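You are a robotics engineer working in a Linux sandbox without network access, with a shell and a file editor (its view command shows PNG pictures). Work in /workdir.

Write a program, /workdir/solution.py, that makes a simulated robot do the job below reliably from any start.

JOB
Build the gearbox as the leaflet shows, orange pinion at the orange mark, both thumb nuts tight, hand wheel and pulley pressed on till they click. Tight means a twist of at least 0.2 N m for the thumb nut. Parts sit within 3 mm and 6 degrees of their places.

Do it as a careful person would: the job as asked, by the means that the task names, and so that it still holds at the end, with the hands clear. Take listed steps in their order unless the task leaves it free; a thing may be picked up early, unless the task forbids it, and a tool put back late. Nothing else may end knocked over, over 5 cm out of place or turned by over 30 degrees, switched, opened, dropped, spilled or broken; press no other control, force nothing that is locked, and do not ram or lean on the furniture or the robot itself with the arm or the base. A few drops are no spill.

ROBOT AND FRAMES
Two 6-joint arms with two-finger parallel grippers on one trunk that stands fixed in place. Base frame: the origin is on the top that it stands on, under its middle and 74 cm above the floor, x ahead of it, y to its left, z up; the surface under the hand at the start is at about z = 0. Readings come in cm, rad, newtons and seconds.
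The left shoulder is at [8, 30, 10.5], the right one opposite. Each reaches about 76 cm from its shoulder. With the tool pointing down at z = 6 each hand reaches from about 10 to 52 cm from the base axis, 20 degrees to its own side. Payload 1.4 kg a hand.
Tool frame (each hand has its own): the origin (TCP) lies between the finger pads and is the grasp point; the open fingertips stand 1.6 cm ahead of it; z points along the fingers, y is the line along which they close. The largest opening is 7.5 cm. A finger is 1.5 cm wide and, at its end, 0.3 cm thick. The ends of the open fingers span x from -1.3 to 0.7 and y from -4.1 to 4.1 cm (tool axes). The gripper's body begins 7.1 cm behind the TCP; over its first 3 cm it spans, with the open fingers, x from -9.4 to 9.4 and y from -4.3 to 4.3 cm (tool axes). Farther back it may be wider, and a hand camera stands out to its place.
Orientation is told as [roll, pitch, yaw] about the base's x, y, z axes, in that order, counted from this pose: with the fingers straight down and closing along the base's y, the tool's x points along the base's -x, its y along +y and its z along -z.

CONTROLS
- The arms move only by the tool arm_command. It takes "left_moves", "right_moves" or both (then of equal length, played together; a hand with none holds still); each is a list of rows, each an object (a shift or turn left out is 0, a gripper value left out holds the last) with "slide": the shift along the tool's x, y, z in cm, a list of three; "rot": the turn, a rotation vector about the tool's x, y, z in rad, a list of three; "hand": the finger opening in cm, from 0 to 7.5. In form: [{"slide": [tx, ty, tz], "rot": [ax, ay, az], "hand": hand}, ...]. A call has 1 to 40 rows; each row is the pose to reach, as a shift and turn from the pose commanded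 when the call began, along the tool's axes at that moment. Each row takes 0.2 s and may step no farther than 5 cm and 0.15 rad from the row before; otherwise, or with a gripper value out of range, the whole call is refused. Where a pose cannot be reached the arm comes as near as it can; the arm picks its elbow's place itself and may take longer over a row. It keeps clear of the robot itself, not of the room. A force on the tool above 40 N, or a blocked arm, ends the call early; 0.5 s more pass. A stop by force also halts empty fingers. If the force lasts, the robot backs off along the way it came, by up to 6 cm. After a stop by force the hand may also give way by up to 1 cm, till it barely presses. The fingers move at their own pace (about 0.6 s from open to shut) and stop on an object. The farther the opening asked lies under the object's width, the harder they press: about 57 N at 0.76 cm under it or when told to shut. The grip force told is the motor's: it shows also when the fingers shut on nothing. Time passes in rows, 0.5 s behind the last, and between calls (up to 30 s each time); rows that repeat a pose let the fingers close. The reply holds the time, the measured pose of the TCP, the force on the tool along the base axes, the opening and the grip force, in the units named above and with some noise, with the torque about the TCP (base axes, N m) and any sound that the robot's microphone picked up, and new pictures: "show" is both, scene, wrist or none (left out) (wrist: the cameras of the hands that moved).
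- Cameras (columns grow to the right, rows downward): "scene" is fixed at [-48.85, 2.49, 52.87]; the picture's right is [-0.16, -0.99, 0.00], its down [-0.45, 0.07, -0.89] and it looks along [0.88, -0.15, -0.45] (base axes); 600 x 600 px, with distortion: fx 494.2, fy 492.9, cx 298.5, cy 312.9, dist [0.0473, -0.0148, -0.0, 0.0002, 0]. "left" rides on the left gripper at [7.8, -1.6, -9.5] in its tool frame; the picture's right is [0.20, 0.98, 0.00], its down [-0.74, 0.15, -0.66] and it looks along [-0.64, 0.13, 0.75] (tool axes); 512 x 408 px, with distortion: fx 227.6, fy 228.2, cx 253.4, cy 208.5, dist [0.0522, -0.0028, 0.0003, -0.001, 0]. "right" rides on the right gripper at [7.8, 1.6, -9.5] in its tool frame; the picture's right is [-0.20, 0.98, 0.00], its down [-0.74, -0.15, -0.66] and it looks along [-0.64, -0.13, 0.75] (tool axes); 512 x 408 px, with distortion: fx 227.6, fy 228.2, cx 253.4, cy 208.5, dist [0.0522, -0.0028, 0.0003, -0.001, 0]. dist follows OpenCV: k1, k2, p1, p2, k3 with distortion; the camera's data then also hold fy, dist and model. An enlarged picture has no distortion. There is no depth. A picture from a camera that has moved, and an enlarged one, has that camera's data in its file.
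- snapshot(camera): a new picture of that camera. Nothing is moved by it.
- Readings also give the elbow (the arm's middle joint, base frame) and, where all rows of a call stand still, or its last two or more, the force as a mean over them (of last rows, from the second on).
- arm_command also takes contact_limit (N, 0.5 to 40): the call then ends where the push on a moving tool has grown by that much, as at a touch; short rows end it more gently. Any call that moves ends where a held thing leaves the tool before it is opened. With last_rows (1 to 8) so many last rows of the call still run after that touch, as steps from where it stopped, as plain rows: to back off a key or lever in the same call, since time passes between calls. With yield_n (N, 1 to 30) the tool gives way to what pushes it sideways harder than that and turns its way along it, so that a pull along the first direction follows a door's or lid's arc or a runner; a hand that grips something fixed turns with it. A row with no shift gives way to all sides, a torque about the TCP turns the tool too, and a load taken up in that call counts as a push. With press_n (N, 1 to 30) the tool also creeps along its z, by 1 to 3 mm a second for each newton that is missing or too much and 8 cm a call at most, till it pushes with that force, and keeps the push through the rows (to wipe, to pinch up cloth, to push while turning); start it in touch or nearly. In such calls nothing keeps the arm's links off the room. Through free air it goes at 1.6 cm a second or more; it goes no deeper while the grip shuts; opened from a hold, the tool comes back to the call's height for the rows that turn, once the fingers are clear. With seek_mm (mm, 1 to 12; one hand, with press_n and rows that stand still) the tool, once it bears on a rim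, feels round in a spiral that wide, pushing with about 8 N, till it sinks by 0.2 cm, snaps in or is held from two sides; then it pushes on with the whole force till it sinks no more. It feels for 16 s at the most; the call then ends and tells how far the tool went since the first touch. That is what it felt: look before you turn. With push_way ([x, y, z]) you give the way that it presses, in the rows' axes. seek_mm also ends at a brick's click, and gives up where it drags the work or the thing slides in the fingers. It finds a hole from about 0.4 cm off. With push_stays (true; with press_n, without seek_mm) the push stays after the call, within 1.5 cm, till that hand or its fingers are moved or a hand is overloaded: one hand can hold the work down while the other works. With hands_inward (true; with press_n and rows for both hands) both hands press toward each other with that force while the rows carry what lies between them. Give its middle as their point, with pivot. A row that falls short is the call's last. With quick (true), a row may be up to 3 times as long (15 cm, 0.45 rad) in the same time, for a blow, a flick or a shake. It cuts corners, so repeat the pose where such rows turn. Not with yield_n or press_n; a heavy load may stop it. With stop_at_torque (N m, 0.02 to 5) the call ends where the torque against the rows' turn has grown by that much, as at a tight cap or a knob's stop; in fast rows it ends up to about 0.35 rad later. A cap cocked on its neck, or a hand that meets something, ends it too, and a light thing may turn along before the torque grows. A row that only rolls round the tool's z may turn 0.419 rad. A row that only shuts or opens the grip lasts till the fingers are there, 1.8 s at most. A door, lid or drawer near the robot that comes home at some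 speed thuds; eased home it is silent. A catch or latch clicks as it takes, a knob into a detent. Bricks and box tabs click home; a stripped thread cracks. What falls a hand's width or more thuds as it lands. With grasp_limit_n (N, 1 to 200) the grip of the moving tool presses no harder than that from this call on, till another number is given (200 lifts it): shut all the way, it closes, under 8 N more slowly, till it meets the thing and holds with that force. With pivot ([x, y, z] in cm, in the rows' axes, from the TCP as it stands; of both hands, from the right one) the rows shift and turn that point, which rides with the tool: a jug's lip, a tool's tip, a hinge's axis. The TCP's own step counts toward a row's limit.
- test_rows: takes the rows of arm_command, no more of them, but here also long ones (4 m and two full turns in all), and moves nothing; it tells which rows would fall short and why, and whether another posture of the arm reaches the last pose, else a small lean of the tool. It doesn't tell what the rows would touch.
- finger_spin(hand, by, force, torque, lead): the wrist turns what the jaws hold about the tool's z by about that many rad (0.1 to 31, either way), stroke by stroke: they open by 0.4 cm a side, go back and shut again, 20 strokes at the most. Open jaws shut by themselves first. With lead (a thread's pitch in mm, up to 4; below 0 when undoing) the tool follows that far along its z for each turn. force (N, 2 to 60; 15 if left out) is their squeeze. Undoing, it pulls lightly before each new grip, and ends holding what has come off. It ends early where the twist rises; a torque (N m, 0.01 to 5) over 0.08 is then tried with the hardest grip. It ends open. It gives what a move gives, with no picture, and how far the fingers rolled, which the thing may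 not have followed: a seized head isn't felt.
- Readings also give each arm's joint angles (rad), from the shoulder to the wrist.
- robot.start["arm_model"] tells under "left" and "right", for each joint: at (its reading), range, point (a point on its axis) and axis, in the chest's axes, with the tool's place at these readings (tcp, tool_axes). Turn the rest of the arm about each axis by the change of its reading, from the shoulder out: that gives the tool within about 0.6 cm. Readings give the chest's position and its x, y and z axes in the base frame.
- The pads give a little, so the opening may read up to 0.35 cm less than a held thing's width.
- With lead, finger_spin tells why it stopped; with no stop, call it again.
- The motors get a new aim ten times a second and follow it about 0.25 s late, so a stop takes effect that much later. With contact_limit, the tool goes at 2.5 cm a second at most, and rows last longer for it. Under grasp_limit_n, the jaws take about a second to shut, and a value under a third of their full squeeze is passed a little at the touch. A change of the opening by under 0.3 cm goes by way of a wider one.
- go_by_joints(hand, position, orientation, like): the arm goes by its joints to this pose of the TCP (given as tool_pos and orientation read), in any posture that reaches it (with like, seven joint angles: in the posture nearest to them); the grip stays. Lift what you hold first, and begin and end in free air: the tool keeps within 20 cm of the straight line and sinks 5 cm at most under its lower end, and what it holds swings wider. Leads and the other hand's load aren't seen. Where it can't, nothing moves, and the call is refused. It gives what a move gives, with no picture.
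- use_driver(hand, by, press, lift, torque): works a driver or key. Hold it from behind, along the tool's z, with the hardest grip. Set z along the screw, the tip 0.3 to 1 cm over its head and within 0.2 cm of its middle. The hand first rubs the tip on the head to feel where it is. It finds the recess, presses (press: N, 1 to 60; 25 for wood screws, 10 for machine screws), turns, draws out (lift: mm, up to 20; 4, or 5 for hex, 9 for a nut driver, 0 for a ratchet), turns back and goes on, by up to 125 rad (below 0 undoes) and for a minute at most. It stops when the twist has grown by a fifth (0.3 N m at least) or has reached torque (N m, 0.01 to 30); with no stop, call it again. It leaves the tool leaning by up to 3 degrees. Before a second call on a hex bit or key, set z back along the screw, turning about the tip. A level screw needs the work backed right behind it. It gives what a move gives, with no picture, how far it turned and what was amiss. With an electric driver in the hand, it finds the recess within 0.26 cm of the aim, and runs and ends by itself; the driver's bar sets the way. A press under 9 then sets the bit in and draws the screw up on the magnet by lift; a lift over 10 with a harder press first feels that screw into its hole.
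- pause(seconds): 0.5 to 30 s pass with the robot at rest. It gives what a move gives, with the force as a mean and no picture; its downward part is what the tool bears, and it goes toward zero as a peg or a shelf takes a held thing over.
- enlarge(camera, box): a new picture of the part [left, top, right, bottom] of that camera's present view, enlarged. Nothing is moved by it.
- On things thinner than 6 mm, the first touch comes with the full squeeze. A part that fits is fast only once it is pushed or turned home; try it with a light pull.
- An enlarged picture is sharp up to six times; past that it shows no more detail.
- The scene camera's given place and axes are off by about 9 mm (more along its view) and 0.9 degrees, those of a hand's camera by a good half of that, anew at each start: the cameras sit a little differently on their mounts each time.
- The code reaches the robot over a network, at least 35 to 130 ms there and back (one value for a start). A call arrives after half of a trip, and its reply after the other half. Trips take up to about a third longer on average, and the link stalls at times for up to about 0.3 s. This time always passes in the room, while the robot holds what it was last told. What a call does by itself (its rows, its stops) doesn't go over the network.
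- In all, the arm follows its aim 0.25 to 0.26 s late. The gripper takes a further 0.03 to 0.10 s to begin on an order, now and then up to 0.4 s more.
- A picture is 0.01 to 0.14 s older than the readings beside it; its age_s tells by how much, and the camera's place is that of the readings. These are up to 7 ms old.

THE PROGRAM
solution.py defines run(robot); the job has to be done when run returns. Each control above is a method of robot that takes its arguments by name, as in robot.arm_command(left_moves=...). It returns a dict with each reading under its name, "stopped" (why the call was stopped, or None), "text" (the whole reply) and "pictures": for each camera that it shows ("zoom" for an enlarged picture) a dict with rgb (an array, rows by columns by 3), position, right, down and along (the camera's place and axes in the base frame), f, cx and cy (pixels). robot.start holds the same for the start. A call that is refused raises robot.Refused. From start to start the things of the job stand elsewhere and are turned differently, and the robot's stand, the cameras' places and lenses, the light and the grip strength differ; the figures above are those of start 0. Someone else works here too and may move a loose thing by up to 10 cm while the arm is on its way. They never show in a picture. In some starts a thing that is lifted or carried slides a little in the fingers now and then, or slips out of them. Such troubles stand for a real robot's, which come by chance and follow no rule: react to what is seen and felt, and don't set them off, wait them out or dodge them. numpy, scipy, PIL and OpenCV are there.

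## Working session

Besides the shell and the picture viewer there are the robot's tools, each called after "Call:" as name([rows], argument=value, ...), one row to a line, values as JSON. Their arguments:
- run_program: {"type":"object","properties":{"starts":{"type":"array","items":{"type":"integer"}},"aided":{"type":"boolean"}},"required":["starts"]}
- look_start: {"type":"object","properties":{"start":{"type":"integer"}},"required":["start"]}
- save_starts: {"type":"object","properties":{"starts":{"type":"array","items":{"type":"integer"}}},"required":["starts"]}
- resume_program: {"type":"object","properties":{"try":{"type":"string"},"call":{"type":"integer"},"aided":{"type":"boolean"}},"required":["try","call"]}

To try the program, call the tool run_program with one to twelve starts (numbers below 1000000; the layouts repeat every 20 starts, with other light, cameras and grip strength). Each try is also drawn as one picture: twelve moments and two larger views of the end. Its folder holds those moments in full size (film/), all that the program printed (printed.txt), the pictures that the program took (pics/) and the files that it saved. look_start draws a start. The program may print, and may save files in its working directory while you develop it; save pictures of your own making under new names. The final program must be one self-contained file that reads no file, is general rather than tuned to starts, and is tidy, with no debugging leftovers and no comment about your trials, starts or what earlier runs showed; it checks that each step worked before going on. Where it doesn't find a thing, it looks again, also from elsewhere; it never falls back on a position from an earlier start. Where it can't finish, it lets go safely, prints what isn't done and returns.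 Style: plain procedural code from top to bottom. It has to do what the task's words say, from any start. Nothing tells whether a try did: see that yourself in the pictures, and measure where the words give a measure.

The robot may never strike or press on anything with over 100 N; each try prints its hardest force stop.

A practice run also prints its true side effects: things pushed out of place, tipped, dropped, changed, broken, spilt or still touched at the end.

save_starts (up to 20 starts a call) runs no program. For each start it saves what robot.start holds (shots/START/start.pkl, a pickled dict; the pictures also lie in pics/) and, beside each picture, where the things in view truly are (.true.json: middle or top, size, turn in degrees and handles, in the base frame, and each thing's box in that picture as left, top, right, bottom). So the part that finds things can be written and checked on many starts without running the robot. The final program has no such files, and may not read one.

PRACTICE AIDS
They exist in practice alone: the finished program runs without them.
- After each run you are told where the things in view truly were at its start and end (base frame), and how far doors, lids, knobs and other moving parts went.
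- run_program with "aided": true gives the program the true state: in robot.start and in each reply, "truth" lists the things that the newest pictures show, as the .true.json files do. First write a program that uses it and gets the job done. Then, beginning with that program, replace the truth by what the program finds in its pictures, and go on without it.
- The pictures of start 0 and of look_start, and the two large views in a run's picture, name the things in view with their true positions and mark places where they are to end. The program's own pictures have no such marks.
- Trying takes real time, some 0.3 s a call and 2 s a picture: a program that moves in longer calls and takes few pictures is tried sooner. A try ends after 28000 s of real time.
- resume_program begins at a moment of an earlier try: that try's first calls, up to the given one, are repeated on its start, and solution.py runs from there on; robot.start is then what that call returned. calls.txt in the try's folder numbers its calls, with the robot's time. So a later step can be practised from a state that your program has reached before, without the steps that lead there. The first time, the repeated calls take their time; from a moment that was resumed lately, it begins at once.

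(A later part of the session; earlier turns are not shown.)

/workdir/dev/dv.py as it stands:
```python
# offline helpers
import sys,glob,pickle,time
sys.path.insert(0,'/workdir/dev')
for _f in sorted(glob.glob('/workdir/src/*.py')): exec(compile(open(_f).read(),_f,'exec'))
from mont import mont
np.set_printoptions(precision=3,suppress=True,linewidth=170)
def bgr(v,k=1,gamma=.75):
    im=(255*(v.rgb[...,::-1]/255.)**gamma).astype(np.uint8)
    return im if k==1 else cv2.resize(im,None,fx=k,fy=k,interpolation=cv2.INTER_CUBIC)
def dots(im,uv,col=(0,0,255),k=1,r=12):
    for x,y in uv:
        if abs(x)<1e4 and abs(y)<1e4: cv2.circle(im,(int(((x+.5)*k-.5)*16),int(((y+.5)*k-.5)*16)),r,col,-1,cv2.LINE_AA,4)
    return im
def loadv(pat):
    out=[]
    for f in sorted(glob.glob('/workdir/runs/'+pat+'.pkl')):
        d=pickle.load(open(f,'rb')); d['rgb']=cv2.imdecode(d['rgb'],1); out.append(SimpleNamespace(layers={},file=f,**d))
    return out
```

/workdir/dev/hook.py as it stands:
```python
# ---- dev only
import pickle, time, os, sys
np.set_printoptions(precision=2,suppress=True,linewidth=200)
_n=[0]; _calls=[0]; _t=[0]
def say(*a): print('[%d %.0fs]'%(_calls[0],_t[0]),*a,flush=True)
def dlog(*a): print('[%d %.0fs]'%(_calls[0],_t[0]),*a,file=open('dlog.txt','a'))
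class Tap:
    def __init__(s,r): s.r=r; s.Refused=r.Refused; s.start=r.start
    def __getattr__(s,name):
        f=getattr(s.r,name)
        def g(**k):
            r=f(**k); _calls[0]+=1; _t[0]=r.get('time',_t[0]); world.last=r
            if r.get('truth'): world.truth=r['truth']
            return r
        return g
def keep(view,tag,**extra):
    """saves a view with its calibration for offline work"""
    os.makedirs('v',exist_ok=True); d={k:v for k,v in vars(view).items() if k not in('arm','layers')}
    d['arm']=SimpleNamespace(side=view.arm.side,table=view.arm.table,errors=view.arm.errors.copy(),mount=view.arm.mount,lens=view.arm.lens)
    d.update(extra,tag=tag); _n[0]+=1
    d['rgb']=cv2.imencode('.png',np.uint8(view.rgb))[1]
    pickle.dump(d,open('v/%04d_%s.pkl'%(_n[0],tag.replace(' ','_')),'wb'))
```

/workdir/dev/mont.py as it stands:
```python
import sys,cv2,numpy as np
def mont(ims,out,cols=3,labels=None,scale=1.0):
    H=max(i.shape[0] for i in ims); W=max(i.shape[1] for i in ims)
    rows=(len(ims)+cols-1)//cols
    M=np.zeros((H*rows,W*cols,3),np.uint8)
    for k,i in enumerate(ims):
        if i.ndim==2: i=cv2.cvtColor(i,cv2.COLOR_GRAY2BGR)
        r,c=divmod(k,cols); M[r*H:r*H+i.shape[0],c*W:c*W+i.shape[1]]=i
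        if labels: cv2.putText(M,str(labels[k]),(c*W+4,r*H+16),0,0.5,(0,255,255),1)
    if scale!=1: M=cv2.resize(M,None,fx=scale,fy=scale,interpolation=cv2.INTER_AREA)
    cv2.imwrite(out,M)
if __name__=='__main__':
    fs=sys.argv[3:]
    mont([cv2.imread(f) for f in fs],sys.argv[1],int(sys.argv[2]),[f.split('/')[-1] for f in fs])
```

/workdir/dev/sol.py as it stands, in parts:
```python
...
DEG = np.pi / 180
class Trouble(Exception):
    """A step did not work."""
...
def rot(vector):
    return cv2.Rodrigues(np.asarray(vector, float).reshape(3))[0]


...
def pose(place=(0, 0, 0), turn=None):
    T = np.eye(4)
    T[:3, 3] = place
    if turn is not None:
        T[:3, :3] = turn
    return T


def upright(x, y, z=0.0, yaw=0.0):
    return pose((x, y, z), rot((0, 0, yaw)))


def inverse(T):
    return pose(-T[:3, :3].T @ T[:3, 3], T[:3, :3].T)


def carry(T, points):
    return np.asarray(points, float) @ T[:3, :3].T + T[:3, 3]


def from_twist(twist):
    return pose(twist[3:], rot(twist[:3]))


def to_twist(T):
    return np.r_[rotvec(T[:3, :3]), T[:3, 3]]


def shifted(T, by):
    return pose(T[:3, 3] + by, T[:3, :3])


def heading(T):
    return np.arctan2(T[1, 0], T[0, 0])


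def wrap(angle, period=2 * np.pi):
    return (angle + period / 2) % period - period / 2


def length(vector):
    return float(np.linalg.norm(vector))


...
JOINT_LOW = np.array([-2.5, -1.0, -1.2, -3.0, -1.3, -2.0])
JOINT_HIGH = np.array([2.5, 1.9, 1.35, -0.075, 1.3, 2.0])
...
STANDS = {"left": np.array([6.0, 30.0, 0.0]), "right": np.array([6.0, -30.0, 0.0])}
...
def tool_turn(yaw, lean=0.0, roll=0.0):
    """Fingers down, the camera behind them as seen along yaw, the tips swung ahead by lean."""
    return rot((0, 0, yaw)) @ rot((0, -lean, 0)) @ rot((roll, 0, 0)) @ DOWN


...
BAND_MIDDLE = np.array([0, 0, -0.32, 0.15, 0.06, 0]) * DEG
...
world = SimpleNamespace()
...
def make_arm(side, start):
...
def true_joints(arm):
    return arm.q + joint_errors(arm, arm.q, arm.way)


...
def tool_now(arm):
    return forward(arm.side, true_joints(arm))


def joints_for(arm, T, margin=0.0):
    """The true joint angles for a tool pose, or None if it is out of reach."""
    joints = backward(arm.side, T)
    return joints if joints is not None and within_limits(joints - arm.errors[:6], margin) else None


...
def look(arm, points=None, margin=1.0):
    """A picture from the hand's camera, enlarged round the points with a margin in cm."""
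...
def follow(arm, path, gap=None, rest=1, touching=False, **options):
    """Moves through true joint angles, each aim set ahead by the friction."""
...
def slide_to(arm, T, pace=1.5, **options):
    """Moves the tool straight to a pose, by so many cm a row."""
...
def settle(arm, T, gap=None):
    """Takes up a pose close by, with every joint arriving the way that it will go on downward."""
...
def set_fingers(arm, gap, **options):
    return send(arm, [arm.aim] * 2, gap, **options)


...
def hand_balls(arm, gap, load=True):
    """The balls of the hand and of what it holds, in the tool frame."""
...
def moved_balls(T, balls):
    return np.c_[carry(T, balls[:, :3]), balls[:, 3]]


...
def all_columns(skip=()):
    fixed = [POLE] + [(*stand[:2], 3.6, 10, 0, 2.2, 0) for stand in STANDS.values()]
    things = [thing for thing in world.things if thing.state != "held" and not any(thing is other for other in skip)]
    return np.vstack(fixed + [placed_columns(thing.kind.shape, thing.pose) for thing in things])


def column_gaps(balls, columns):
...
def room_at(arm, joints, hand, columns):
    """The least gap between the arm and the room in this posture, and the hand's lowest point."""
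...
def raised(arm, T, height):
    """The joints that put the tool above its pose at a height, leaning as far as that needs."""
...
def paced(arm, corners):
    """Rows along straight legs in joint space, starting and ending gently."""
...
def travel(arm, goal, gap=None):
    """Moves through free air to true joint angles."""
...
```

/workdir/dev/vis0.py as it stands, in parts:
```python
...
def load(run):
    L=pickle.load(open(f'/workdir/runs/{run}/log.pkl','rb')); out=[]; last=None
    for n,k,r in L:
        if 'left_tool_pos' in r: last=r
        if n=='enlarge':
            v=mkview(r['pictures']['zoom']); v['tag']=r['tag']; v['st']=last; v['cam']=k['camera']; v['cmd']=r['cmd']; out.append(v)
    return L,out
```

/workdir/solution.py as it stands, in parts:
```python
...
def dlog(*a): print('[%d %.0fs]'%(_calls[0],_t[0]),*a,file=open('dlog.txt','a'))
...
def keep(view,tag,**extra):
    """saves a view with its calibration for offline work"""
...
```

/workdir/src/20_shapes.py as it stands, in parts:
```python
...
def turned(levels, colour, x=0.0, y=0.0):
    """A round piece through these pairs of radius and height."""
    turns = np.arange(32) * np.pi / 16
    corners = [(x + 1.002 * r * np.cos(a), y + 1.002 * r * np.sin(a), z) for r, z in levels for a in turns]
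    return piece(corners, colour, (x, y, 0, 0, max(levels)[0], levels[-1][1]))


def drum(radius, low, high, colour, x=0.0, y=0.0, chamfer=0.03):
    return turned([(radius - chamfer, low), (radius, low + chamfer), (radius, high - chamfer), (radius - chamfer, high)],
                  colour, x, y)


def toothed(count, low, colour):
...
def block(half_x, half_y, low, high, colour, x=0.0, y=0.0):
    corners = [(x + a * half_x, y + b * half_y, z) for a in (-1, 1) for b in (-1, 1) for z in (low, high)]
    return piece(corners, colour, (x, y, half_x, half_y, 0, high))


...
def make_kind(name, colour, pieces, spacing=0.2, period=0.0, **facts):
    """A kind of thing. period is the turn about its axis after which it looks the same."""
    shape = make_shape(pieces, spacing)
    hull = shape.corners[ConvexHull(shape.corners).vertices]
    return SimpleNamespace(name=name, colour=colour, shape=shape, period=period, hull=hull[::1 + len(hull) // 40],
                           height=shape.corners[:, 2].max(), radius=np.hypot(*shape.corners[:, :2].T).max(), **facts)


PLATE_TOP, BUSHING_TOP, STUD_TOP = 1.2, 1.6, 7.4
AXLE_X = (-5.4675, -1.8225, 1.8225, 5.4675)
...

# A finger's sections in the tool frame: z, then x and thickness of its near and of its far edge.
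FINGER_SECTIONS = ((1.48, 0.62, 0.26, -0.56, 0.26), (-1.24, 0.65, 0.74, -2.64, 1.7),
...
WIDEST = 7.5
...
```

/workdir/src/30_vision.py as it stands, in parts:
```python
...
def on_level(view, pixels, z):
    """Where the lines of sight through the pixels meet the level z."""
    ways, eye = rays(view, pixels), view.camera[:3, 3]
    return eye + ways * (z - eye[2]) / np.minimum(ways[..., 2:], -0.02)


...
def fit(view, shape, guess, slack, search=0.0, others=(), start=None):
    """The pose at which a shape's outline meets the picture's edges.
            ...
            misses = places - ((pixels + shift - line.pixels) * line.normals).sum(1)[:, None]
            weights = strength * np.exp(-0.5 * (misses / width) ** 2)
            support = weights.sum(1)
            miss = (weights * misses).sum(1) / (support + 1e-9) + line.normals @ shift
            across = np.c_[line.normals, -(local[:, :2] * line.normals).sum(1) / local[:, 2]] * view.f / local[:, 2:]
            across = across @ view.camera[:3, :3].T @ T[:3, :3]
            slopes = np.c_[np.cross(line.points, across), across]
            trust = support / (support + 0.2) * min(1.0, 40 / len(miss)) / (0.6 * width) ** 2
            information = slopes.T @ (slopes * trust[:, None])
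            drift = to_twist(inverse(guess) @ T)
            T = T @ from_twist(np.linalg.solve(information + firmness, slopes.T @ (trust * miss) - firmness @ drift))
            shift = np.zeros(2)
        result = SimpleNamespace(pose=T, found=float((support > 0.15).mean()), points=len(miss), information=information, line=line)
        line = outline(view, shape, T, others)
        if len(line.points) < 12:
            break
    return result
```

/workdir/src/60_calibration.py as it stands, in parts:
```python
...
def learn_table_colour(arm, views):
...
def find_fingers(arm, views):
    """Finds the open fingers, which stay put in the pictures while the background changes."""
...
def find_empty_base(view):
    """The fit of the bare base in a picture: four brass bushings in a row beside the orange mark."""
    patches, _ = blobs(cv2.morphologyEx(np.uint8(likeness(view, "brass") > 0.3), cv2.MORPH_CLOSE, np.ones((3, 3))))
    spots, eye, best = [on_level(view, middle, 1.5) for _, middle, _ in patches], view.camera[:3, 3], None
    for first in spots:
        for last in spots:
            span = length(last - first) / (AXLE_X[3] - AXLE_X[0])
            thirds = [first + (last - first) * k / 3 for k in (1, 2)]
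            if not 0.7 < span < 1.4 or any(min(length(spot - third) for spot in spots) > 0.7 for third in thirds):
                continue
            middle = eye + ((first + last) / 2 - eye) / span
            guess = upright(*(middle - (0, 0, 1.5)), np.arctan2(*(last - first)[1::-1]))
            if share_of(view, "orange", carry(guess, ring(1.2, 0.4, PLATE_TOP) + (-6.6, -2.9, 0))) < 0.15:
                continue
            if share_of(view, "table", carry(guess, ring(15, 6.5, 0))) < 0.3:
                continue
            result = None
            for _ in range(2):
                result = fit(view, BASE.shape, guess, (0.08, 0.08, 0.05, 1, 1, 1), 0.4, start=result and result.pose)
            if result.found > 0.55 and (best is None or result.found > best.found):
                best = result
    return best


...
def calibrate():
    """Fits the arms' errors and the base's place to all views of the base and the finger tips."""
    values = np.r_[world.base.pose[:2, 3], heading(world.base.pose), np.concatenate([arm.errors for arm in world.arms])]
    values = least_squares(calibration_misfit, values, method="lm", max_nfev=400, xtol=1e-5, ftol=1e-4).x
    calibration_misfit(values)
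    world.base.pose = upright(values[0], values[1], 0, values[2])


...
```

```bash
cd /workdir; python3 - <<'E'
import re
s=open('src/20_shapes.py').read()
a=s.index('PLATE_TOP, BUSHING_TOP'); b=s.index("# A finger's sections")
new='''PLATE_TOP, BUSHING_TOP, AXLE_TOP, STUD_TOP = 1.4, 1.8, 6.0, 7.4
AXLE_X = (-5.4675, -1.8225, 1.8225, 5.4675)
STUD_X = (-10.2, 10.2)
RACK_X = (-5.4, -1.8, 1.8, 5.4)
STUD_SIDE = [(0.39, PLATE_TOP), (0.39, STUD_TOP - 0.35), (0.27, STUD_TOP)]

# A part is gripped with the finger tips "low" above its foot, where it is "width" wide.
BASE = make_kind(
    "base", "plate",
    [block(12.2, 4.0, PLATE_TOP - 0.01, PLATE_TOP, "plate"), block(2.0, 0.8, PLATE_TOP, PLATE_TOP + 0.02, "orange", -6.6, -2.9)]
    + [turned([(0.8, PLATE_TOP), (0.8, BUSHING_TOP)], "brass", x) for x in AXLE_X]
    + [turned(STUD_SIDE, "steel", x) for x in STUD_X], 0.25, 2 * np.pi)
RACK = make_kind("axle rack", "grey", [block(7.2, 1.8, 0, 2.0, "grey")], 0.3, np.pi)
REST = make_kind("cover rest", "wood", [block(0.5, 3.0, 0, 1.6, "wood", x) for x in (-7.9, 7.9)], 0.3, np.pi)
AXLE = make_kind("axle", "steel", [drum(0.4, 0, 5.6, "steel", chamfer=0.1)], 0.12, low=2.3, width=0.8)
SPACER = make_kind("spacer", "white", [drum(0.8, 0, 1.2, "white", chamfer=0.05)], 0.1, low=0.25, width=1.6)
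SLEEVE = make_kind("sleeve", "black", [drum(1.0, 0, 4.05, "black", chamfer=0.05)], 0.15, low=1.4, width=2.0)
PINION = make_kind(
    "pinion", "orange", toothed(12, 0, "orange")
    + [drum(0.9, 1, 3.55, "orange"), drum(0.7, 3.5, 4.4, "orange"), drum(0.6, 4.3, 5.6, "orange", chamfer=0.12)],
    0.15, np.pi / 6, low=1.7, width=1.8)
DOUBLE_GEAR = make_kind(
    "double gear", "green", toothed(24, 0, "green") + toothed(12, 1.2, "green") + [drum(0.85, 1, 2.4, "green")],
    0.15, np.pi / 12, low=1.25, width=2.75)
OUTPUT_GEAR = make_kind(
    "output gear", "blue", toothed(24, 0, "blue")
    + [drum(0.9, 0.9, 1.15, "blue"), drum(0.7, 1.1, 2.0, "blue"), drum(0.6, 1.9, 3.2, "blue", chamfer=0.12)],
    0.15, np.pi / 12, low=1.3, width=1.4)
COVER = make_kind("cover", "teal", [block(11.6, 2.5, 0, 0.5, "teal")], 0.25, np.pi, low=-0.5, width=5.0)
NUT = make_kind(
    "thumb nut", "brass", [drum(0.8, 0, 0.45, "brass"), drum(1.3, 0.4, 1.4, "brass", chamfer=0.05)], 0.12, low=0.4, width=2.6)
WHEEL = make_kind(
    "hand wheel", "orange",
    [drum(1.0, 0, 0.45, "orange"), drum(2.7, 0.4, 1.2, "orange"), drum(0.55, 1.2, 3.2, "black", 2.0, chamfer=0.1)],
    0.2, 2 * np.pi, low=0.3, width=5.4)
PULLEY = make_kind(
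    "pulley", "blue", [turned([(2.0, 0), (2.0, 0.3), (1.4, 0.8)], "blue"), turned([(1.4, 0.8), (2.0, 1.3), (2.0, 1.6)], "blue")],
    0.2, low=0.3, width=4.0)

'''
open('src/20_shapes.py','w').write(s[:a]+new+s[b:])
s=open('src/30_vision.py').read()
old='''            information = slopes.T @ (slopes * trust[:, None])
            drift = to_twist(inverse(guess) @ T)
            T = T @ from_twist(np.linalg.solve(information + firmness, slopes.T @ (trust * miss) - firmness @ drift))
'''
new='''            swelling = trust @ slopes / (trust.sum() + (0.25 + 0.004 * scale) ** -2)
            weighted = (slopes - swelling) * trust[:, None]
            information, drift = weighted.T @ slopes, to_twist(inverse(guess) @ T)
            T = T @ from_twist(np.linalg.solve(information + firmness, weighted.T @ miss - firmness @ drift))
'''
assert old in s
open('src/30_vision.py','w').write(s.replace(old,new))
s=open('src/60_calibration.py').read()
s=s.replace('on_level(view, middle, 1.5)','on_level(view, middle, 1.7)').replace('(0, 0, 1.5))','(0, 0, 1.7))')
open('src/60_calibration.py','w').write(s)
E
cat > dev/build.py <<'E'
import sys,glob,re
src=''.join(open(f).read() for f in sorted(glob.glob('/workdir/src/*.py')))
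clean=''.join(l for l in src.splitlines(True) if not l.rstrip().endswith('#D'))
open('/workdir/dev/sol.py','w').write(clean)
if not sys.argv[1:]: src=clean
for f in sys.argv[1:]: src+='\n\n'+open(f).read()
open('/workdir/solution.py','w').write(src)
compile(src,'s','exec'); print(src.count('\n'),'lines')
E
cat > src/70_handling.py <<'E'


# ------------------------------------------------------------------------------ choosing a grip
# A grip is the pose of the thing in the tool frame.

def grip_of(kind, lean, roll=0.0):
    turn = tool_turn(0, lean, roll)
    height = kind.low + 0.48 * np.cos(lean) + 0.62 * abs(np.sin(lean))
    return inverse(pose((0, 0, height) - turn[:, 2], turn))


def opening(kind, spare=1.4):
    return min(WIDEST, kind.width + spare)


def reach_cost(arm, T):
    """How awkward a tool pose is for the arm, or None if it is out of reach."""
    joints = joints_for(arm, T, 0.025)
    if joints is None:
        return None
    q = joints - arm.errors[:6]
    spare = np.minimum(q - JOINT_LOW, JOINT_HIGH - q)
    return 0.2 * q[5] ** 2 + 0.6 * q[4] ** 2 + 5 * max(0, 0.35 - spare[2]) + 8 * np.maximum(0, 0.1 - spare).sum()


def best_posture(arm, kind, T, grip, rise, gap, skip=()):
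    """The cost and the tool pose of the best way to hold a thing at T and to go straight up from there."""
    choices = []
    for spin in (0, np.pi) if kind is COVER else np.arange(36) * 10 * DEG:
        tool = T @ upright(0, 0, 0, spin) @ inverse(grip)
        costs = [reach_cost(arm, shifted(tool, (0, 0, z))) for z in (rise, 0)]
        if None not in costs:
            choices.append((max(costs), tool))
    hand, columns, best = hand_balls(arm, gap, False), all_columns(skip), (np.inf, None)
    for cost, tool in sorted(choices, key=lambda choice: choice[0]):
        if cost > best[0]:
            break
        room = min(room_at(arm, joints_for(arm, shifted(tool, (0, 0, z))), hand, columns)[0] for z in (0, min(rise, 1.5)))
        low = moved_balls(tool, hand[hand[:, 3] > 0])
        eye, point = carry(tool, arm.mount[:3, 3]), carry(T, (0, 0, kind.low / 2 + 0.3))
        sight = np.c_[point + np.outer(np.linspace(0.15, 0.9, 12), eye - point), np.full(12, 0.4)]
        cost += 2.5 * max(0, 0.9 - room) + 0.3 * (column_gaps(sight, columns).min(1) < 0).sum()
        if room > 0.12 and (low[:, 2] - low[:, 3]).min() > 0.6 and cost < best[0]:
            best = (cost, tool)
    return best


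def clear_rise(thing):
    """How far above its grip the fingers are clear of a thing, and the thing clear of its holder."""
    return 2.2 if thing.kind in (AXLE, COVER) else min(2.5, thing.kind.height - thing.kind.low + 0.8)


def best_grip(arm, thing, goal=None, rise=0.0):
    """The cheapest way for an arm to pick a thing up and, if a goal is given, to put it there."""
    kind, best = thing.kind, SimpleNamespace(cost=np.inf, arm=arm)
    tilts = [(lean, roll) for lean in (0, 6, -6, 12, -12, 18, 24, 30, 36) for roll in ((0, 6, -6, 12, -12) if kind is COVER else (0,))]
    for lean, roll in sorted(tilts, key=lambda tilt: np.hypot(tilt[0], 2 * tilt[1])):
        grip, cost = grip_of(kind, lean * DEG, roll * DEG), (lean / 20) ** 2 + (roll / 10) ** 2
        if cost > best.cost:
            break
        more, tool = best_posture(arm, kind, thing.pose, grip, clear_rise(thing), opening(kind), [thing])
        cost += 0.5 * more
        if goal is not None and cost < best.cost:
            cost += best_posture(arm, kind, goal, grip, rise, opening(kind, 0.7), [thing])[0]
        if cost < best.cost:
            best = SimpleNamespace(cost=cost, arm=arm, grip=grip, tool=tool)
    return best


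# ------------------------------------------------------------------------------------ measuring

def occluders(view, skip=(), near=None):
    """The shapes and poses of the things that may hide others in a picture."""
    found = [(view.arm.held.kind.shape, view.tool @ view.arm.grip)] if view.arm.held and view.arm.held not in skip else []
    for thing in world.things:
        if thing.state != "held" and not any(thing is other for other in skip):
            if near is None or length(thing.pose[:2, 3] - near[:2]) < 7 + thing.kind.radius:
                found.append((thing.kind.shape, thing.pose))
    return found


def fit_part(view, kind, guess, slack, search, others):
    """Fits a part, trying the turns of its teeth or its handle."""
    count = {WHEEL.name: 12, COVER.name: 1}.get(kind.name, 3 if kind.period else 1)
    slack = np.array(slack, float)
    slack[2] = slack[2] if kind is COVER else kind.period / count if kind.period else 1e-3
    results = []
    for k in range(count):
        start = guess @ upright(0, 0, 0, wrap(k * kind.period / count, kind.period or 1))
        results.append(fit(view, kind.shape, start, slack, search, others))
    return max(results, key=lambda result: result.found)


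def measure_standing(arm, thing, margin, search, z_slack=0.15):
    """Looks closely at a thing on the table and notes its pose. Tells whether it is there."""
    view = look(arm, carry(thing.pose, thing.kind.hull), margin)
    tilt = 0.012 if thing.kind is AXLE else 0.004
    result = fit_part(view, thing.kind, thing.pose, (tilt, tilt, 0.05, 1, 1, z_slack), search, occluders(view, [thing], thing.pose[:3, 3]))
    keep(view, "stand " + thing.kind.name, guess=thing.pose, pose=result.pose, kind=thing.kind.name)  #D
    dlog("  stand", thing.kind.name, "found %.2f/%d" % (result.found, result.points), "moved mm", (result.pose - thing.pose)[:3, 3] * 10, "z %.2f" % result.pose[2, 3])  #D
    if result.found < 0.35:
        return False
    thing.pose = result.pose
    return True


def measure_held(arm, view):
    """Notes how the held thing sits in the fingers. Tells whether it is there."""
    kind, guess = arm.held.kind, view.tool @ arm.grip
    result = fit_part(view, kind, guess, (0.012, 0.012, 0.01, 0.2, 0.2, 0.08), 0.3, [])
    dlog("  held", kind.name, "found %.2f/%d" % (result.found, result.points), "moved mm", (result.pose - guess)[:3, 3] * 10, "tilt", result.pose[:2, 2] / DEG)  #D
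    if result.found < 0.3:
        return False
    arm.grip = inverse(view.tool) @ result.pose
    return True


# ----------------------------------------------------------------------------- picking, putting

def tool_over(arm, T, like):
    """The tool pose that holds the held thing at T, turned about its axis as near as can be to another."""
    held = like @ arm.grip
    spin = wrap(heading(held) - heading(T))
    spin = round(spin / np.pi) * np.pi if arm.held.kind is COVER else spin
    return T @ upright(0, 0, 0, spin) @ inverse(arm.grip)


def holding(arm):
    return abs(arm.gap - arm.held.kind.width + 0.1) < 0.4


def pick(plan, thing):
    arm, kind = plan.arm, thing.kind
    offset = plan.tool[:3, 3] - thing.pose[:3, 3]

    def grip_pose():
        turn = rot((0, 0, wrap(heading(thing.pose) - start_heading))) if kind is COVER else np.eye(3)
        return pose(thing.pose[:3, 3] + turn @ offset, turn @ plan.tool[:3, :3])

    start_heading = heading(thing.pose)
    above = kind.height - kind.low + 1.5
    travel(arm, raised(arm, plan.tool, plan.tool[2, 3] + above), opening(kind))
    if not measure_standing(arm, thing, 2.0, 1.2):
        raise Trouble("the " + kind.name + " is not where it was")
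    follow(arm, [raised(arm, grip_pose(), grip_pose()[2, 3] + above)] * 2)
    slide_to(arm, shifted(grip_pose(), (0, 0, 0.7)), 0.8)
    measure_standing(arm, thing, 0.8, 0.4)
    settle(arm, shifted(grip_pose(), (0, 0, 0.5)))
    slide_to(arm, grip_pose(), 0.25)
    dlog("  at grip, off mm", (tool_now(arm) - grip_pose())[:3, 3] * 10, "F", world.last[arm.side + "_wrist_force"])  #D
    grip = inverse(tool_now(arm)) @ thing.pose
    reply = set_fingers(arm, 0)
    grip[1, 3] = plan.grip[1, 3]
    arm.held, arm.grip, thing.state = thing, grip, "held"
    dlog("  shut: gap %.2f" % arm.gap, "grip N", reply[arm.side + "_grasp_force"], "off mm", (tool_now(arm) - grip_pose())[:3, 3] * 10)  #D
    if not holding(arm):
        raise Trouble("the fingers missed the " + kind.name)
    slide_to(arm, shifted(tool_now(arm), (0, 0, clear_rise(thing))), 0.6)
    dlog("  lifted: gap %.2f" % arm.gap, "F", world.last[arm.side + "_wrist_force"], world.last.get("sound"))  #D


def let_go(arm, state, spare=0.8):
    """Opens the fingers and draws them up clear of the thing."""
    thing, here = arm.held, tool_now(arm)
    thing.pose, thing.state = here @ arm.grip, state
    arm.aim = arm.q + BAND_MIDDLE
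    set_fingers(arm, opening(thing.kind, spare))
    arm.held = None
    top = max(thing.kind.height - thing.kind.low, 0) + 1.0
    slide_to(arm, shifted(here, (0, 0, min(top, 2.0))), 0.7)
    follow(arm, paced(arm, [true_joints(arm), raised(arm, here, here[2, 3] + top)]))
E
grep -o "sound[^,]*" -m3 runs/010_start14/calls.txt | head; head -c 1500 runs/010_start14/calls.txt
```

```text
1 4.9 s arm_command
2 5.0 s enlarge
3 7.2 s arm_command
4 7.2 s enlarge
5 9.6 s arm_command
6 9.7 s enlarge
7 12.9 s arm_command
8 12.9 s enlarge
9 15.8 s arm_command
10 15.8 s enlarge
11 21.9 s arm_command
12 21.9 s enlarge
13 27.6 s arm_command
14 27.6 s enlarge
15 30.0 s arm_command
16 30.1 s enlarge
17 34.6 s arm_command
18 38.0 s arm_command
19 42.5 s arm_command
20 42.6 s enlarge
21 46.6 s arm_command
22 46.7 s enlarge
23 49.2 s arm_command
24 49.3 s enlarge
25 51.9 s arm_command
26 51.9 s enlarge
27 55.3 s arm_command
28 55.3 s enlarge
29 57.1 s arm_command
30 57.2 s enlarge
31 63.2 s arm_command
32 63.3 s enlarge
33 65.9 s arm_command
34 66.0 s enlarge
35 71.3 s arm_command
36 74.8 s arm_command
37 79.0 s arm_command
38 80.8 s arm_command
39 80.8 s enlarge
40 82.6 s arm_command
41 82.7 s enlarge
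42 84.5 s arm_command
43 84.5 s enlarge
44 86.3 s arm_command
45 86.3 s enlarge
46 88.2 s arm_command
47 88.2 s enlarge
48 90.0 s arm_command
49 90.0 s enlarge
50 91.8 s arm_command
51 91.9 s enlarge
52 93.7 s arm_command
53 93.7 s enlarge
54 94.7 s arm_command
55 94.8 s enlarge
56 95.8 s arm_command
57 95.8 s enlarge
58 96.8 s arm_command
59 96.9 s enlarge
60 97.9 s arm_command
61 97.9 s enlarge
62 99.9 s arm_command
63 100.0 s enlarge
64 102.6 s arm_command
65 102.6 s enlarge
66 107.0 s arm_command
67 110.8 s arm_command
68 112.5 s arm_command
69 112.6 s enlarge
70 114.4 s arm_command
71 114.4 s enlarge
72 116.2 s arm_command
73 116.3 s enlarge
74 118.1 s arm_command
75 118.
```

```bash
cd /workdir; cat > src/80_building.py <<'E'


# ------------------------------------------------------------------------------------- building
# A seat is a part's place on the base: x along the base, z of its foot, and the z of the mouth,
# where its foot first meets the hole or the post that takes it.

def make_seat(kind, x, z, mouth, label):
    return SimpleNamespace(kind=kind, x=x, z=z, mouth=mouth, label=label, thing=None)


def leaflet_steps():
    first, second, third, fourth = AXLE_X
    return ([make_seat(AXLE, x, 0.4, BUSHING_TOP, "axle %d" % (k + 1)) for k, x in enumerate(AXLE_X)]
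            + [make_seat(SPACER, third, 1.8, AXLE_TOP, "spacer on axle 3"),
               make_seat(SPACER, fourth, 1.8, AXLE_TOP, "lower spacer on axle 4"),
               make_seat(SPACER, fourth, 3.0, AXLE_TOP, "upper spacer on axle 4"),
               make_seat(PINION, first, 1.8, AXLE_TOP, "pinion"),
               make_seat(DOUBLE_GEAR, second, 1.8, AXLE_TOP, "double gear on axle 2"),
               make_seat(DOUBLE_GEAR, third, 3.0, AXLE_TOP, "double gear on axle 3"),
               make_seat(SPACER, second, 4.2, AXLE_TOP, "spacer on axle 2"),
               make_seat(OUTPUT_GEAR, fourth, 4.2, AXLE_TOP, "output gear")]
            + [make_seat(SLEEVE, x, PLATE_TOP, STUD_TOP, "sleeve %d" % (k + 1)) for k, x in enumerate(STUD_X)]
            + [make_seat(COVER, 0.0, 5.45, STUD_TOP, "cover")]
            + [make_seat(NUT, x, 5.95, STUD_TOP, "thumb nut %d" % (k + 1)) for k, x in enumerate(STUD_X)]
            + [make_seat(WHEEL, first, 6.2, STUD_TOP, "hand wheel"), make_seat(PULLEY, fourth, 6.2, STUD_TOP, "pulley")])


def seat_pose(seat, z=None):
    return world.base.pose @ pose((seat.x, 0, seat.z if z is None else z))


def stroke(seat):
    return seat.mouth + 0.6 - seat.z


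def look_at_seat(arm, seat, base):
    """Measures the held part and its seat in one picture. Gives the base's pose and the mouth's."""
    foot = tool_now(arm) @ arm.grip
    points = np.vstack([carry(foot, arm.held.kind.hull), carry(base, [(seat.x, 0, seat.mouth), (seat.x, 0, PLATE_TOP)])])
    view = look(arm, points, 1.8)
    keep(view, "seat " + seat.label, base=base, grip=arm.grip, kind=seat.kind.name, x=seat.x, built=[(t.kind.name, t.pose) for t in world.things if t.state == "built"])  #D
    measure_held(arm, view)
    shift = base @ inverse(world.base.pose)
    axle = [s.thing for s in world.seats if s.kind is AXLE and s.x == seat.x and s.thing and seat.mouth == AXLE_TOP]
    others = [(thing.kind.shape, shift @ thing.pose) for thing in world.things if thing.state == "built"
              and not any(thing is other for other in axle)] + [(arm.held.kind.shape, view.tool @ arm.grip)]
    result = fit(view, BASE.shape, base, (0.004, 0.004, 0.008, 0.3, 0.3, 0.08), 0.5, others + [(AXLE.shape, shift @ a.pose) for a in axle])
    dlog("  base found %.2f/%d" % (result.found, result.points), "moved mm", (result.pose - base)[:3, 3] * 10)  #D
    base = result.pose if result.found > 0.3 else base
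    mouth = base @ pose((seat.x, 0, seat.mouth))
    if axle:
        result = fit(view, AXLE.shape, base @ pose((seat.x, 0, 0.4)), (0.012, 0.012, 1e-3, 0.03, 0.03, 0.03), 0.15, others + [(BASE.shape, base)])
        dlog("  axle found %.2f/%d" % (result.found, result.points), "tip off mm", (carry(result.pose, (0, 0, 5.6)) - mouth[:3, 3]) * 10)  #D
        if result.found > 0.3:
            mouth[:3, 3] = carry(result.pose, (0, 0, AXLE.height))
    return base, mouth


def foot_now(arm):
    return tool_now(arm) @ arm.grip


def over(arm, T, height):
    """The tool pose that holds the part upright at a height over T."""
    return shifted(tool_over(arm, T, tool_now(arm)), (0, 0, height))


def set_in(arm, seat):
    kind = seat.kind
    cost, tool = best_posture(arm, kind, seat_pose(seat), arm.grip, stroke(seat), opening(kind, 0.7))
    if tool is None:
        raise Trouble("the seat is out of reach")
    travel(arm, raised(arm, tool, tool[2, 3] + stroke(seat) + 2.2))
    base, mouth = look_at_seat(arm, seat, world.base.pose)
    goal = tool_over(arm, mouth, tool)
    follow(arm, paced(arm, [true_joints(arm), joints_for(arm, shifted(goal, (0, 0, 0.7)), -0.03)]))
    for attempt in range(4):
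        settle(arm, over(arm, mouth, 0.5))
        base, mouth = look_at_seat(arm, seat, base)
        for _ in range(3):
            miss = (foot_now(arm) - mouth)[:3, 3]
            dlog("  hover miss mm", miss * 10)  #D
            if length(miss[:2]) < 0.06:
                break
            settle(arm, over(arm, mouth, 0.5))
        reply = slide_to(arm, over(arm, mouth, -0.8), 0.16, touching=True)
        miss = (foot_now(arm) - mouth)[:3, 3]
        dlog("  entered mm", miss * 10, "F", reply[arm.side + "_wrist_force"], reply["stopped"], reply.get("sound"))  #D
        if miss[2] < -0.45:
            break
        look_at_seat(arm, seat, base)  #D
    else:
        raise Trouble("the " + kind.name + " does not go in")
    return base, mouth


def push_home(arm, seat, base):
    depth = foot_now(arm)[2, 3] - carry(base, (seat.x, 0, seat.z))[2]
    goal = over(arm, base @ pose((seat.x, 0, seat.z)), -0.4)
    reply = slide_to(arm, goal, 0.3, touching=True)
    miss = (foot_now(arm) - base @ pose((seat.x, 0, seat.z)))[:3, 3]
    dlog("  home mm", miss * 10, "F", reply[arm.side + "_wrist_force"], reply["stopped"], reply.get("sound"))  #D
    return miss[2]
E
cat > dev/aided.py <<'E'
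KINDS={'steel axle':AXLE,'short spacer':SPACER,'pillar sleeve':SLEEVE,'input pinion':PINION,'double gear':DOUBLE_GEAR,'output gear':OUTPUT_GEAR,'acrylic cover':COVER,'thumb nut':NUT,'hand wheel':WHEEL,'pulley':PULLEY,'gearbox base':BASE}
def kind_of(n):
    return KINDS.get(n) or (PULLEY if 'pulley' in n else None)
def add_truth(T):
    for t in T:
        k=kind_of(t['name'])
        if k is None: say('unknown',t); continue
        if any(o.kind is k and length(o.pose[:2,3]-t['centre'][:2])<1.5 for o in world.things): continue
        if sum(o.kind is k for o in world.things)>={AXLE.name:4,SPACER.name:4,SLEEVE.name:2,DOUBLE_GEAR.name:2,NUT.name:2}.get(k.name,1): continue
        world.things.append(SimpleNamespace(kind=k,pose=upright(*t['centre'][:2],{AXLE.name:.4,COVER.name:1.6}.get(k.name,0),t['yaw']*DEG),state='loose'))
def aided_world(robot):
    world.robot=Tap(robot); st=robot.start; world.arms=[make_arm(h,st) for h in('left','right')]; world.boards=[]; world.things=[]; world.seats=leaflet_steps()
    B=[t for t in st['truth'] if t['name']=='gearbox base'][0]
    add_truth(st['truth'])
    for s,L in pickle.load(open('/workdir/dev/lay.pkl','rb')).items():
        if ('gearbox base',round(B['centre'][0]),round(B['centre'][1])) in L: add_truth(L.values())
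    world.base=[t for t in world.things if t.kind is BASE][0]; world.base.state='fixed'
    ax=[t for t in world.things if t.kind is AXLE]; R=ax[0].pose.copy(); R[:3,3]=np.mean([a.pose[:3,3] for a in ax],0)*(1,1,0)
    c=[t for t in world.things if t.kind is COVER][0]; P=shifted(c.pose,(0,0,-1.6))
    world.things+=[SimpleNamespace(kind=RACK,pose=R,state='fixed'),SimpleNamespace(kind=REST,pose=P,state='fixed')]
    if carry(inverse(P),world.base.pose[:3,3])[1]>0: P=P@upright(0,0,0,np.pi)
    world.boards=[SimpleNamespace(pose=P@pose((0,4.5,0)),half=22,lean=22*DEG,height=30)]
    for arm in world.arms:
        vs=study_base(arm)
        if not vs: continue
        learn_table_colour(arm,vs); find_fingers(arm,vs); calibrate()
        dlog(arm.side,len(vs),len(arm.base_views),arm.errors[:21]/DEG,arm.errors[21:])
    g=np.mean([t.pose[:3,3] for t in world.things if t.kind in(DOUBLE_GEAR,OUTPUT_GEAR,NUT,WHEEL)],0); arm=min(world.arms,key=lambda a:length(g-STANDS[a.side]))
    for j in list(viewpoints(arm,g,(26,30),yaws=(0,)))[:1]:
        travel(arm,j)
        for box in([0,0,260,205],[250,0,512,205],[128,60,384,265]):
            world.robot.enlarge(camera=arm.side,box=box); add_truth(world.truth)
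    say(sorted(t.kind.name for t in world.things))
def save_state():
    pickle.dump((world.arms,[(t.kind.name,t.pose,t.state) for t in world.things],world.boards),open('state%d.pkl'%_calls[0],'wb'))
E
cat > dev/x2.py <<'E'
def run(robot):
    aided_world(robot)
    for k in (WHEEL,PULLEY,NUT):
        for t in [t for t in world.things if t.kind is k][:1]:
            p=t.pose[:3,3]+(0,0,1); arm=min(world.arms,key=lambda a:length(p-STANDS[a.side])); js=list(viewpoints(arm,p,(15,17,21),lowest=6.5))
            for j in (js[0],max(js,key=lambda j:abs(j-js[0]).sum())) if js else ():
                try: travel(arm,j); keep(look(arm,[p],3.5),k.name,guess=t.pose)
                except Trouble as e: say(e)
    for seat in world.seats[:15]:
        dlog('==',seat.label); t0=time.process_time()
        plans=[(best_grip(arm,t,seat_pose(seat),stroke(seat)),t) for t in world.things if t.kind is seat.kind and t.state=='loose' for arm in world.arms]
        plan,thing=min(plans,key=lambda p:p[0].cost); arm=plan.arm
        dlog('plan',arm.side,'cost %.2f'%plan.cost,'cpu %.1f'%(time.process_time()-t0))
        if plan.cost==np.inf: say('no plan',seat.label); return
        try:
            pick(plan,thing); base,mouth=set_in(arm,seat); z=push_home(arm,seat,base); let_go(arm,'built'); seat.thing=thing; thing.pose=seat_pose(seat)
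            keep(look(arm,carry(thing.pose,thing.kind.hull),2),'after '+seat.label)
            say(seat.label,'%.2f'%z)
        except Trouble as e:
            say(seat.label,e); break
    say('cpu',time.process_time())
E
python3 dev/build.py dev/hook.py dev/aided.py dev/x2.py
cat > dev/t7.py <<'E'
exec(open('/workdir/dev/dv.py').read())
def say(*a): print(*a)
dlog=say
class Tap:
    def __init__(s,r): pass
exec(open('/workdir/dev/aided.py').read())
study_base=lambda arm:[]
viewpoints=lambda *a,**k:[]
for s in map(int,sys.argv[1:]):
    st=pickle.load(open('/workdir/shots/%d/start.pkl'%s,'rb'))
    if 'truth' not in st: st['truth']=list(pickle.load(open('/workdir/dev/lay.pkl','rb'))[s%20].values())
    say=lambda *a:None
    aided_world(SimpleNamespace(start=st)); out=[]; t0=time.process_time()
    for seat in world.seats:
        plans=[(best_grip(arm,t,seat_pose(seat),stroke(seat)),t) for t in world.things if t.kind is seat.kind and t.state=='loose' for arm in world.arms]
        if not plans: continue
        plan,thing=min(plans,key=lambda p:p[0].cost)
        out.append('%s%s%.1f'%(seat.kind.name[:3],plan.arm.side[0].upper(),plan.cost)+('' if plan.cost==np.inf else '/%.0f'%(np.arccos(-plan.grip[2,2])/DEG)))
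        thing.state='built'; thing.pose=seat_pose(seat); seat.thing=thing
    print(s,' '.join(out),'cpu %.0f'%(time.process_time()-t0))
E
python3 dev/t7.py 0 1 2 3 4 5 6 7 8 9 10 11 12 13 14 15 16 17 18 19
```

```text
1318 lines
0 axlR0.7/0 axlR0.8/0 axlR0.8/0 axlR0.8/6 spaR1.3/0 spaR1.3/0 spaR1.4/6 pinR0.2/0 douR0.1/0 douR1.3/18 spaR2.0/0 outR0.8/6 sleR0.1/0 sleR0.0/0 covR0.5/0 thuR2.2/6 cpu 18
1 axlL0.7/0 axlL0.7/0 axlL0.7/0 axlL0.8/0 spaL1.3/0 spaL1.3/0 spaL1.3/0 pinR0.4/6 douR0.3/0 douR0.2/0 spaL1.4/0 outR0.6/0 sleL0.1/0 sleL0.5/6 covL0.9/6 thuR4.8/30 cpu 10
2 axlR0.8/6 axlR0.7/0 axlR0.7/0 axlR0.7/0 spaR1.4/0 spaL3.9/30 spaLinf pinR0.2/0 douR0.1/0 douR0.3/0 spaLinf outR0.6/0 sleR0.2/0 sleL3.9/36 covR0.5/0 thuR1.7/0 cpu 14
3 axlR1.1/12 axlR1.1/6 axlR1.5/6 axlR1.9/12 spaR1.6/0 spaR2.0/12 spaR5.6/36 pinR0.5/0 douR0.5/6 douR1.5/24 spaLinf outR0.6/0 sleR0.0/0 sleR0.1/0 covR0.8/0 thuR1.6/0 cpu 15
4 axlL0.8/6 axlL0.8/0 axlL0.8/0 axlL0.8/0 spaL1.3/0 spaR1.4/6 spaL1.3/0 pinR0.4/0 douR0.4/0 douR0.2/0 spaLinf outR0.7/6 sleR1.1/18 sleLinf covL0.9/12 thuR1.9/0 thuLinf cpu 13
5 axlR0.7/0 axlR0.7/0 axlR0.7/0 axlR0.7/0 spaR1.6/0 spaR1.4/6 spaR3.5/30 pinR0.5/6 douR0.6/6 douR1.3/12 spaR4.0/24 outR0.6/0 sleR0.0/0 sleR0.4/0 covR0.8/0 thuR1.7/0 cpu 14
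6 axlL0.7/0 axlL0.7/0 axlL0.7/0 axlL0.8/0 spaL1.4/0 spaL1.4/6 spaL3.5/30 douR0.4/12 douR0.3/6 outR0.7/6 sleL0.0/0 sleL0.4/6 covL0.6/0 thuR3.9/30 thuR2.0/0 cpu 8
7 axlL0.7/0 axlL0.7/0 axlL0.7/0 axlL0.8/0 spaL1.4/0 spaL1.3/6 spaR1.4/0 pinL0.5/12 douR0.6/12 douR0.1/6 spaL2.0/6 outR0.7/6 sleL0.1/0 sleL1.0/12 covL0.4/0 thuL2.0/6 thuR1.8/0 cpu 13
8 axlL0.8/0 axlL0.8/0 axlL0.8/0 axlL0.8/0 spaL1.3/0 spaL1.4/0 spaL1.3/0 pinR0.2/0 douR0.1/6 douR0.4/12 spaL1.8/6 outR1.0/12 sleL0.1/6 sleL0.6/0 covR1.0/13 thuR1.6/0 thuR3.0/24 cpu 12
9 axlL0.7/0 axlL0.7/0 axlL0.7/0 axlL0.7/0 spaL1.4/6 spaL1.4/6 spaL1.4/6 pinL0.3/0 douL0.2/6 douR0.3/6 outR0.7/6 sleL0.1/0 sleL0.4/6 covL0.5/0 thuL2.7/12 thuLinf hanR2.0/24 cpu 11
10 axlL0.8/6 axlR0.7/0 axlR0.7/0 axlR0.7/0 spaR2.3/18 spaR2.5/12 spaL3.7/30 pinR0.4/6 douR0.4/6 douR0.9/12 spaLinf outR0.6/0 sleR0.0/0 sleR0.6/6 covR0.8/0 thuLinf cpu 15
11 axlL0.7/0 axlL0.7/0 axlL0.7/0 axlL0.7/0 spaL1.4/0 spaL1.4/6 spaL1.3/0 pinL0.3/6 douR0.5/12 douR0.1/6 spaL1.5/0 outR0.7/6 sleL0.2/0 sleL0.4/6 covL0.5/0 thuR3.5/24 cpu 11
12 axlR0.8/6 axlR0.7/0 axlR0.7/0 axlR0.8/6 spaR1.3/0 spaR1.4/6 spaR1.4/0 pinR0.2/0 douR0.1/0 douR0.0/0 spaR1.6/6 outR0.6/0 sleR0.1/0 sleR0.0/0 covR0.5/0 thuR1.6/0 cpu 14
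13 axlL2.2/24 axlL2.4/24 axlL3.5/30 axlL4.5/36 spaR1.4/0 spaR1.5/6 spaR1.7/6 pinR0.2/0 douR0.1/0 douR0.0/0 spaR2.4/12 outR0.7/0 sleR0.0/0 sleLinf covR0.5/0 thuR1.6/0 thuR5.0/30 cpu 13
14 axlL0.8/0 axlL0.8/0 axlL0.8/0 axlL1.0/0 spaL1.5/0 spaL1.4/6 spaR1.3/0 pinR0.2/0 douR0.2/0 douR0.1/0 spaL1.5/0 outR0.6/0 sleL0.4/12 sleLinf covR0.7/6 thuR1.6/0 cpu 13
15 axlL0.8/6 axlL1.1/12 axlL1.6/18 axlL2.3/24 spaR1.7/12 spaR1.6/6 spaL3.5/30 pinR0.3/0 douR0.2/0 douR0.1/0 spaL2.0/12 outR0.6/0 sleR0.1/6 sleR0.3/0 covR0.6/0 thuR1.7/6 cpu 9
16 axlR0.9/0 axlR1.0/0 axlR1.3/12 axlLinf spaR1.4/0 spaR1.7/0 spaR1.9/6 pinR0.2/6 douR0.3/0 douLinf spaR4.5/30 outR3.2/30 sleR1.6/12 sleLinf covR1.1/6 cpu 15
17 axlL0.8/6 axlL0.7/0 axlL0.7/0 axlL0.7/0 spaR1.3/0 spaL1.4/6 spaL1.3/6 pinR0.1/0 douR0.0/0 douR0.0/0 spaL1.8/6 outR0.6/0 sleR0.1/6 sleL0.8/6 covR0.5/6 thuR4.5/30 cpu 11
18 axlL0.7/0 axlL0.7/0 axlL0.7/0 axlL0.8/0 spaL1.3/0 spaL1.4/6 spaL1.3/6 pinR0.4/6 douR0.4/0 douR0.2/0 spaL1.6/0 outR0.6/0 sleL0.4/12 sleL2.7/18 covL1.0/12 thuR2.5/0 thuR5.8/36 cpu 12
19 axlL0.9/6 axlL0.9/6 axlL1.2/12 axlL1.4/12 spaL1.4/0 spaL1.4/0 spaL1.3/0 pinL0.6/12 douL0.2/6 douL0.0/0 spaLinf outL1.4/0 sleL0.6/6 sleLinf covL0.6/0 thuL1.6/0 cpu 8
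```

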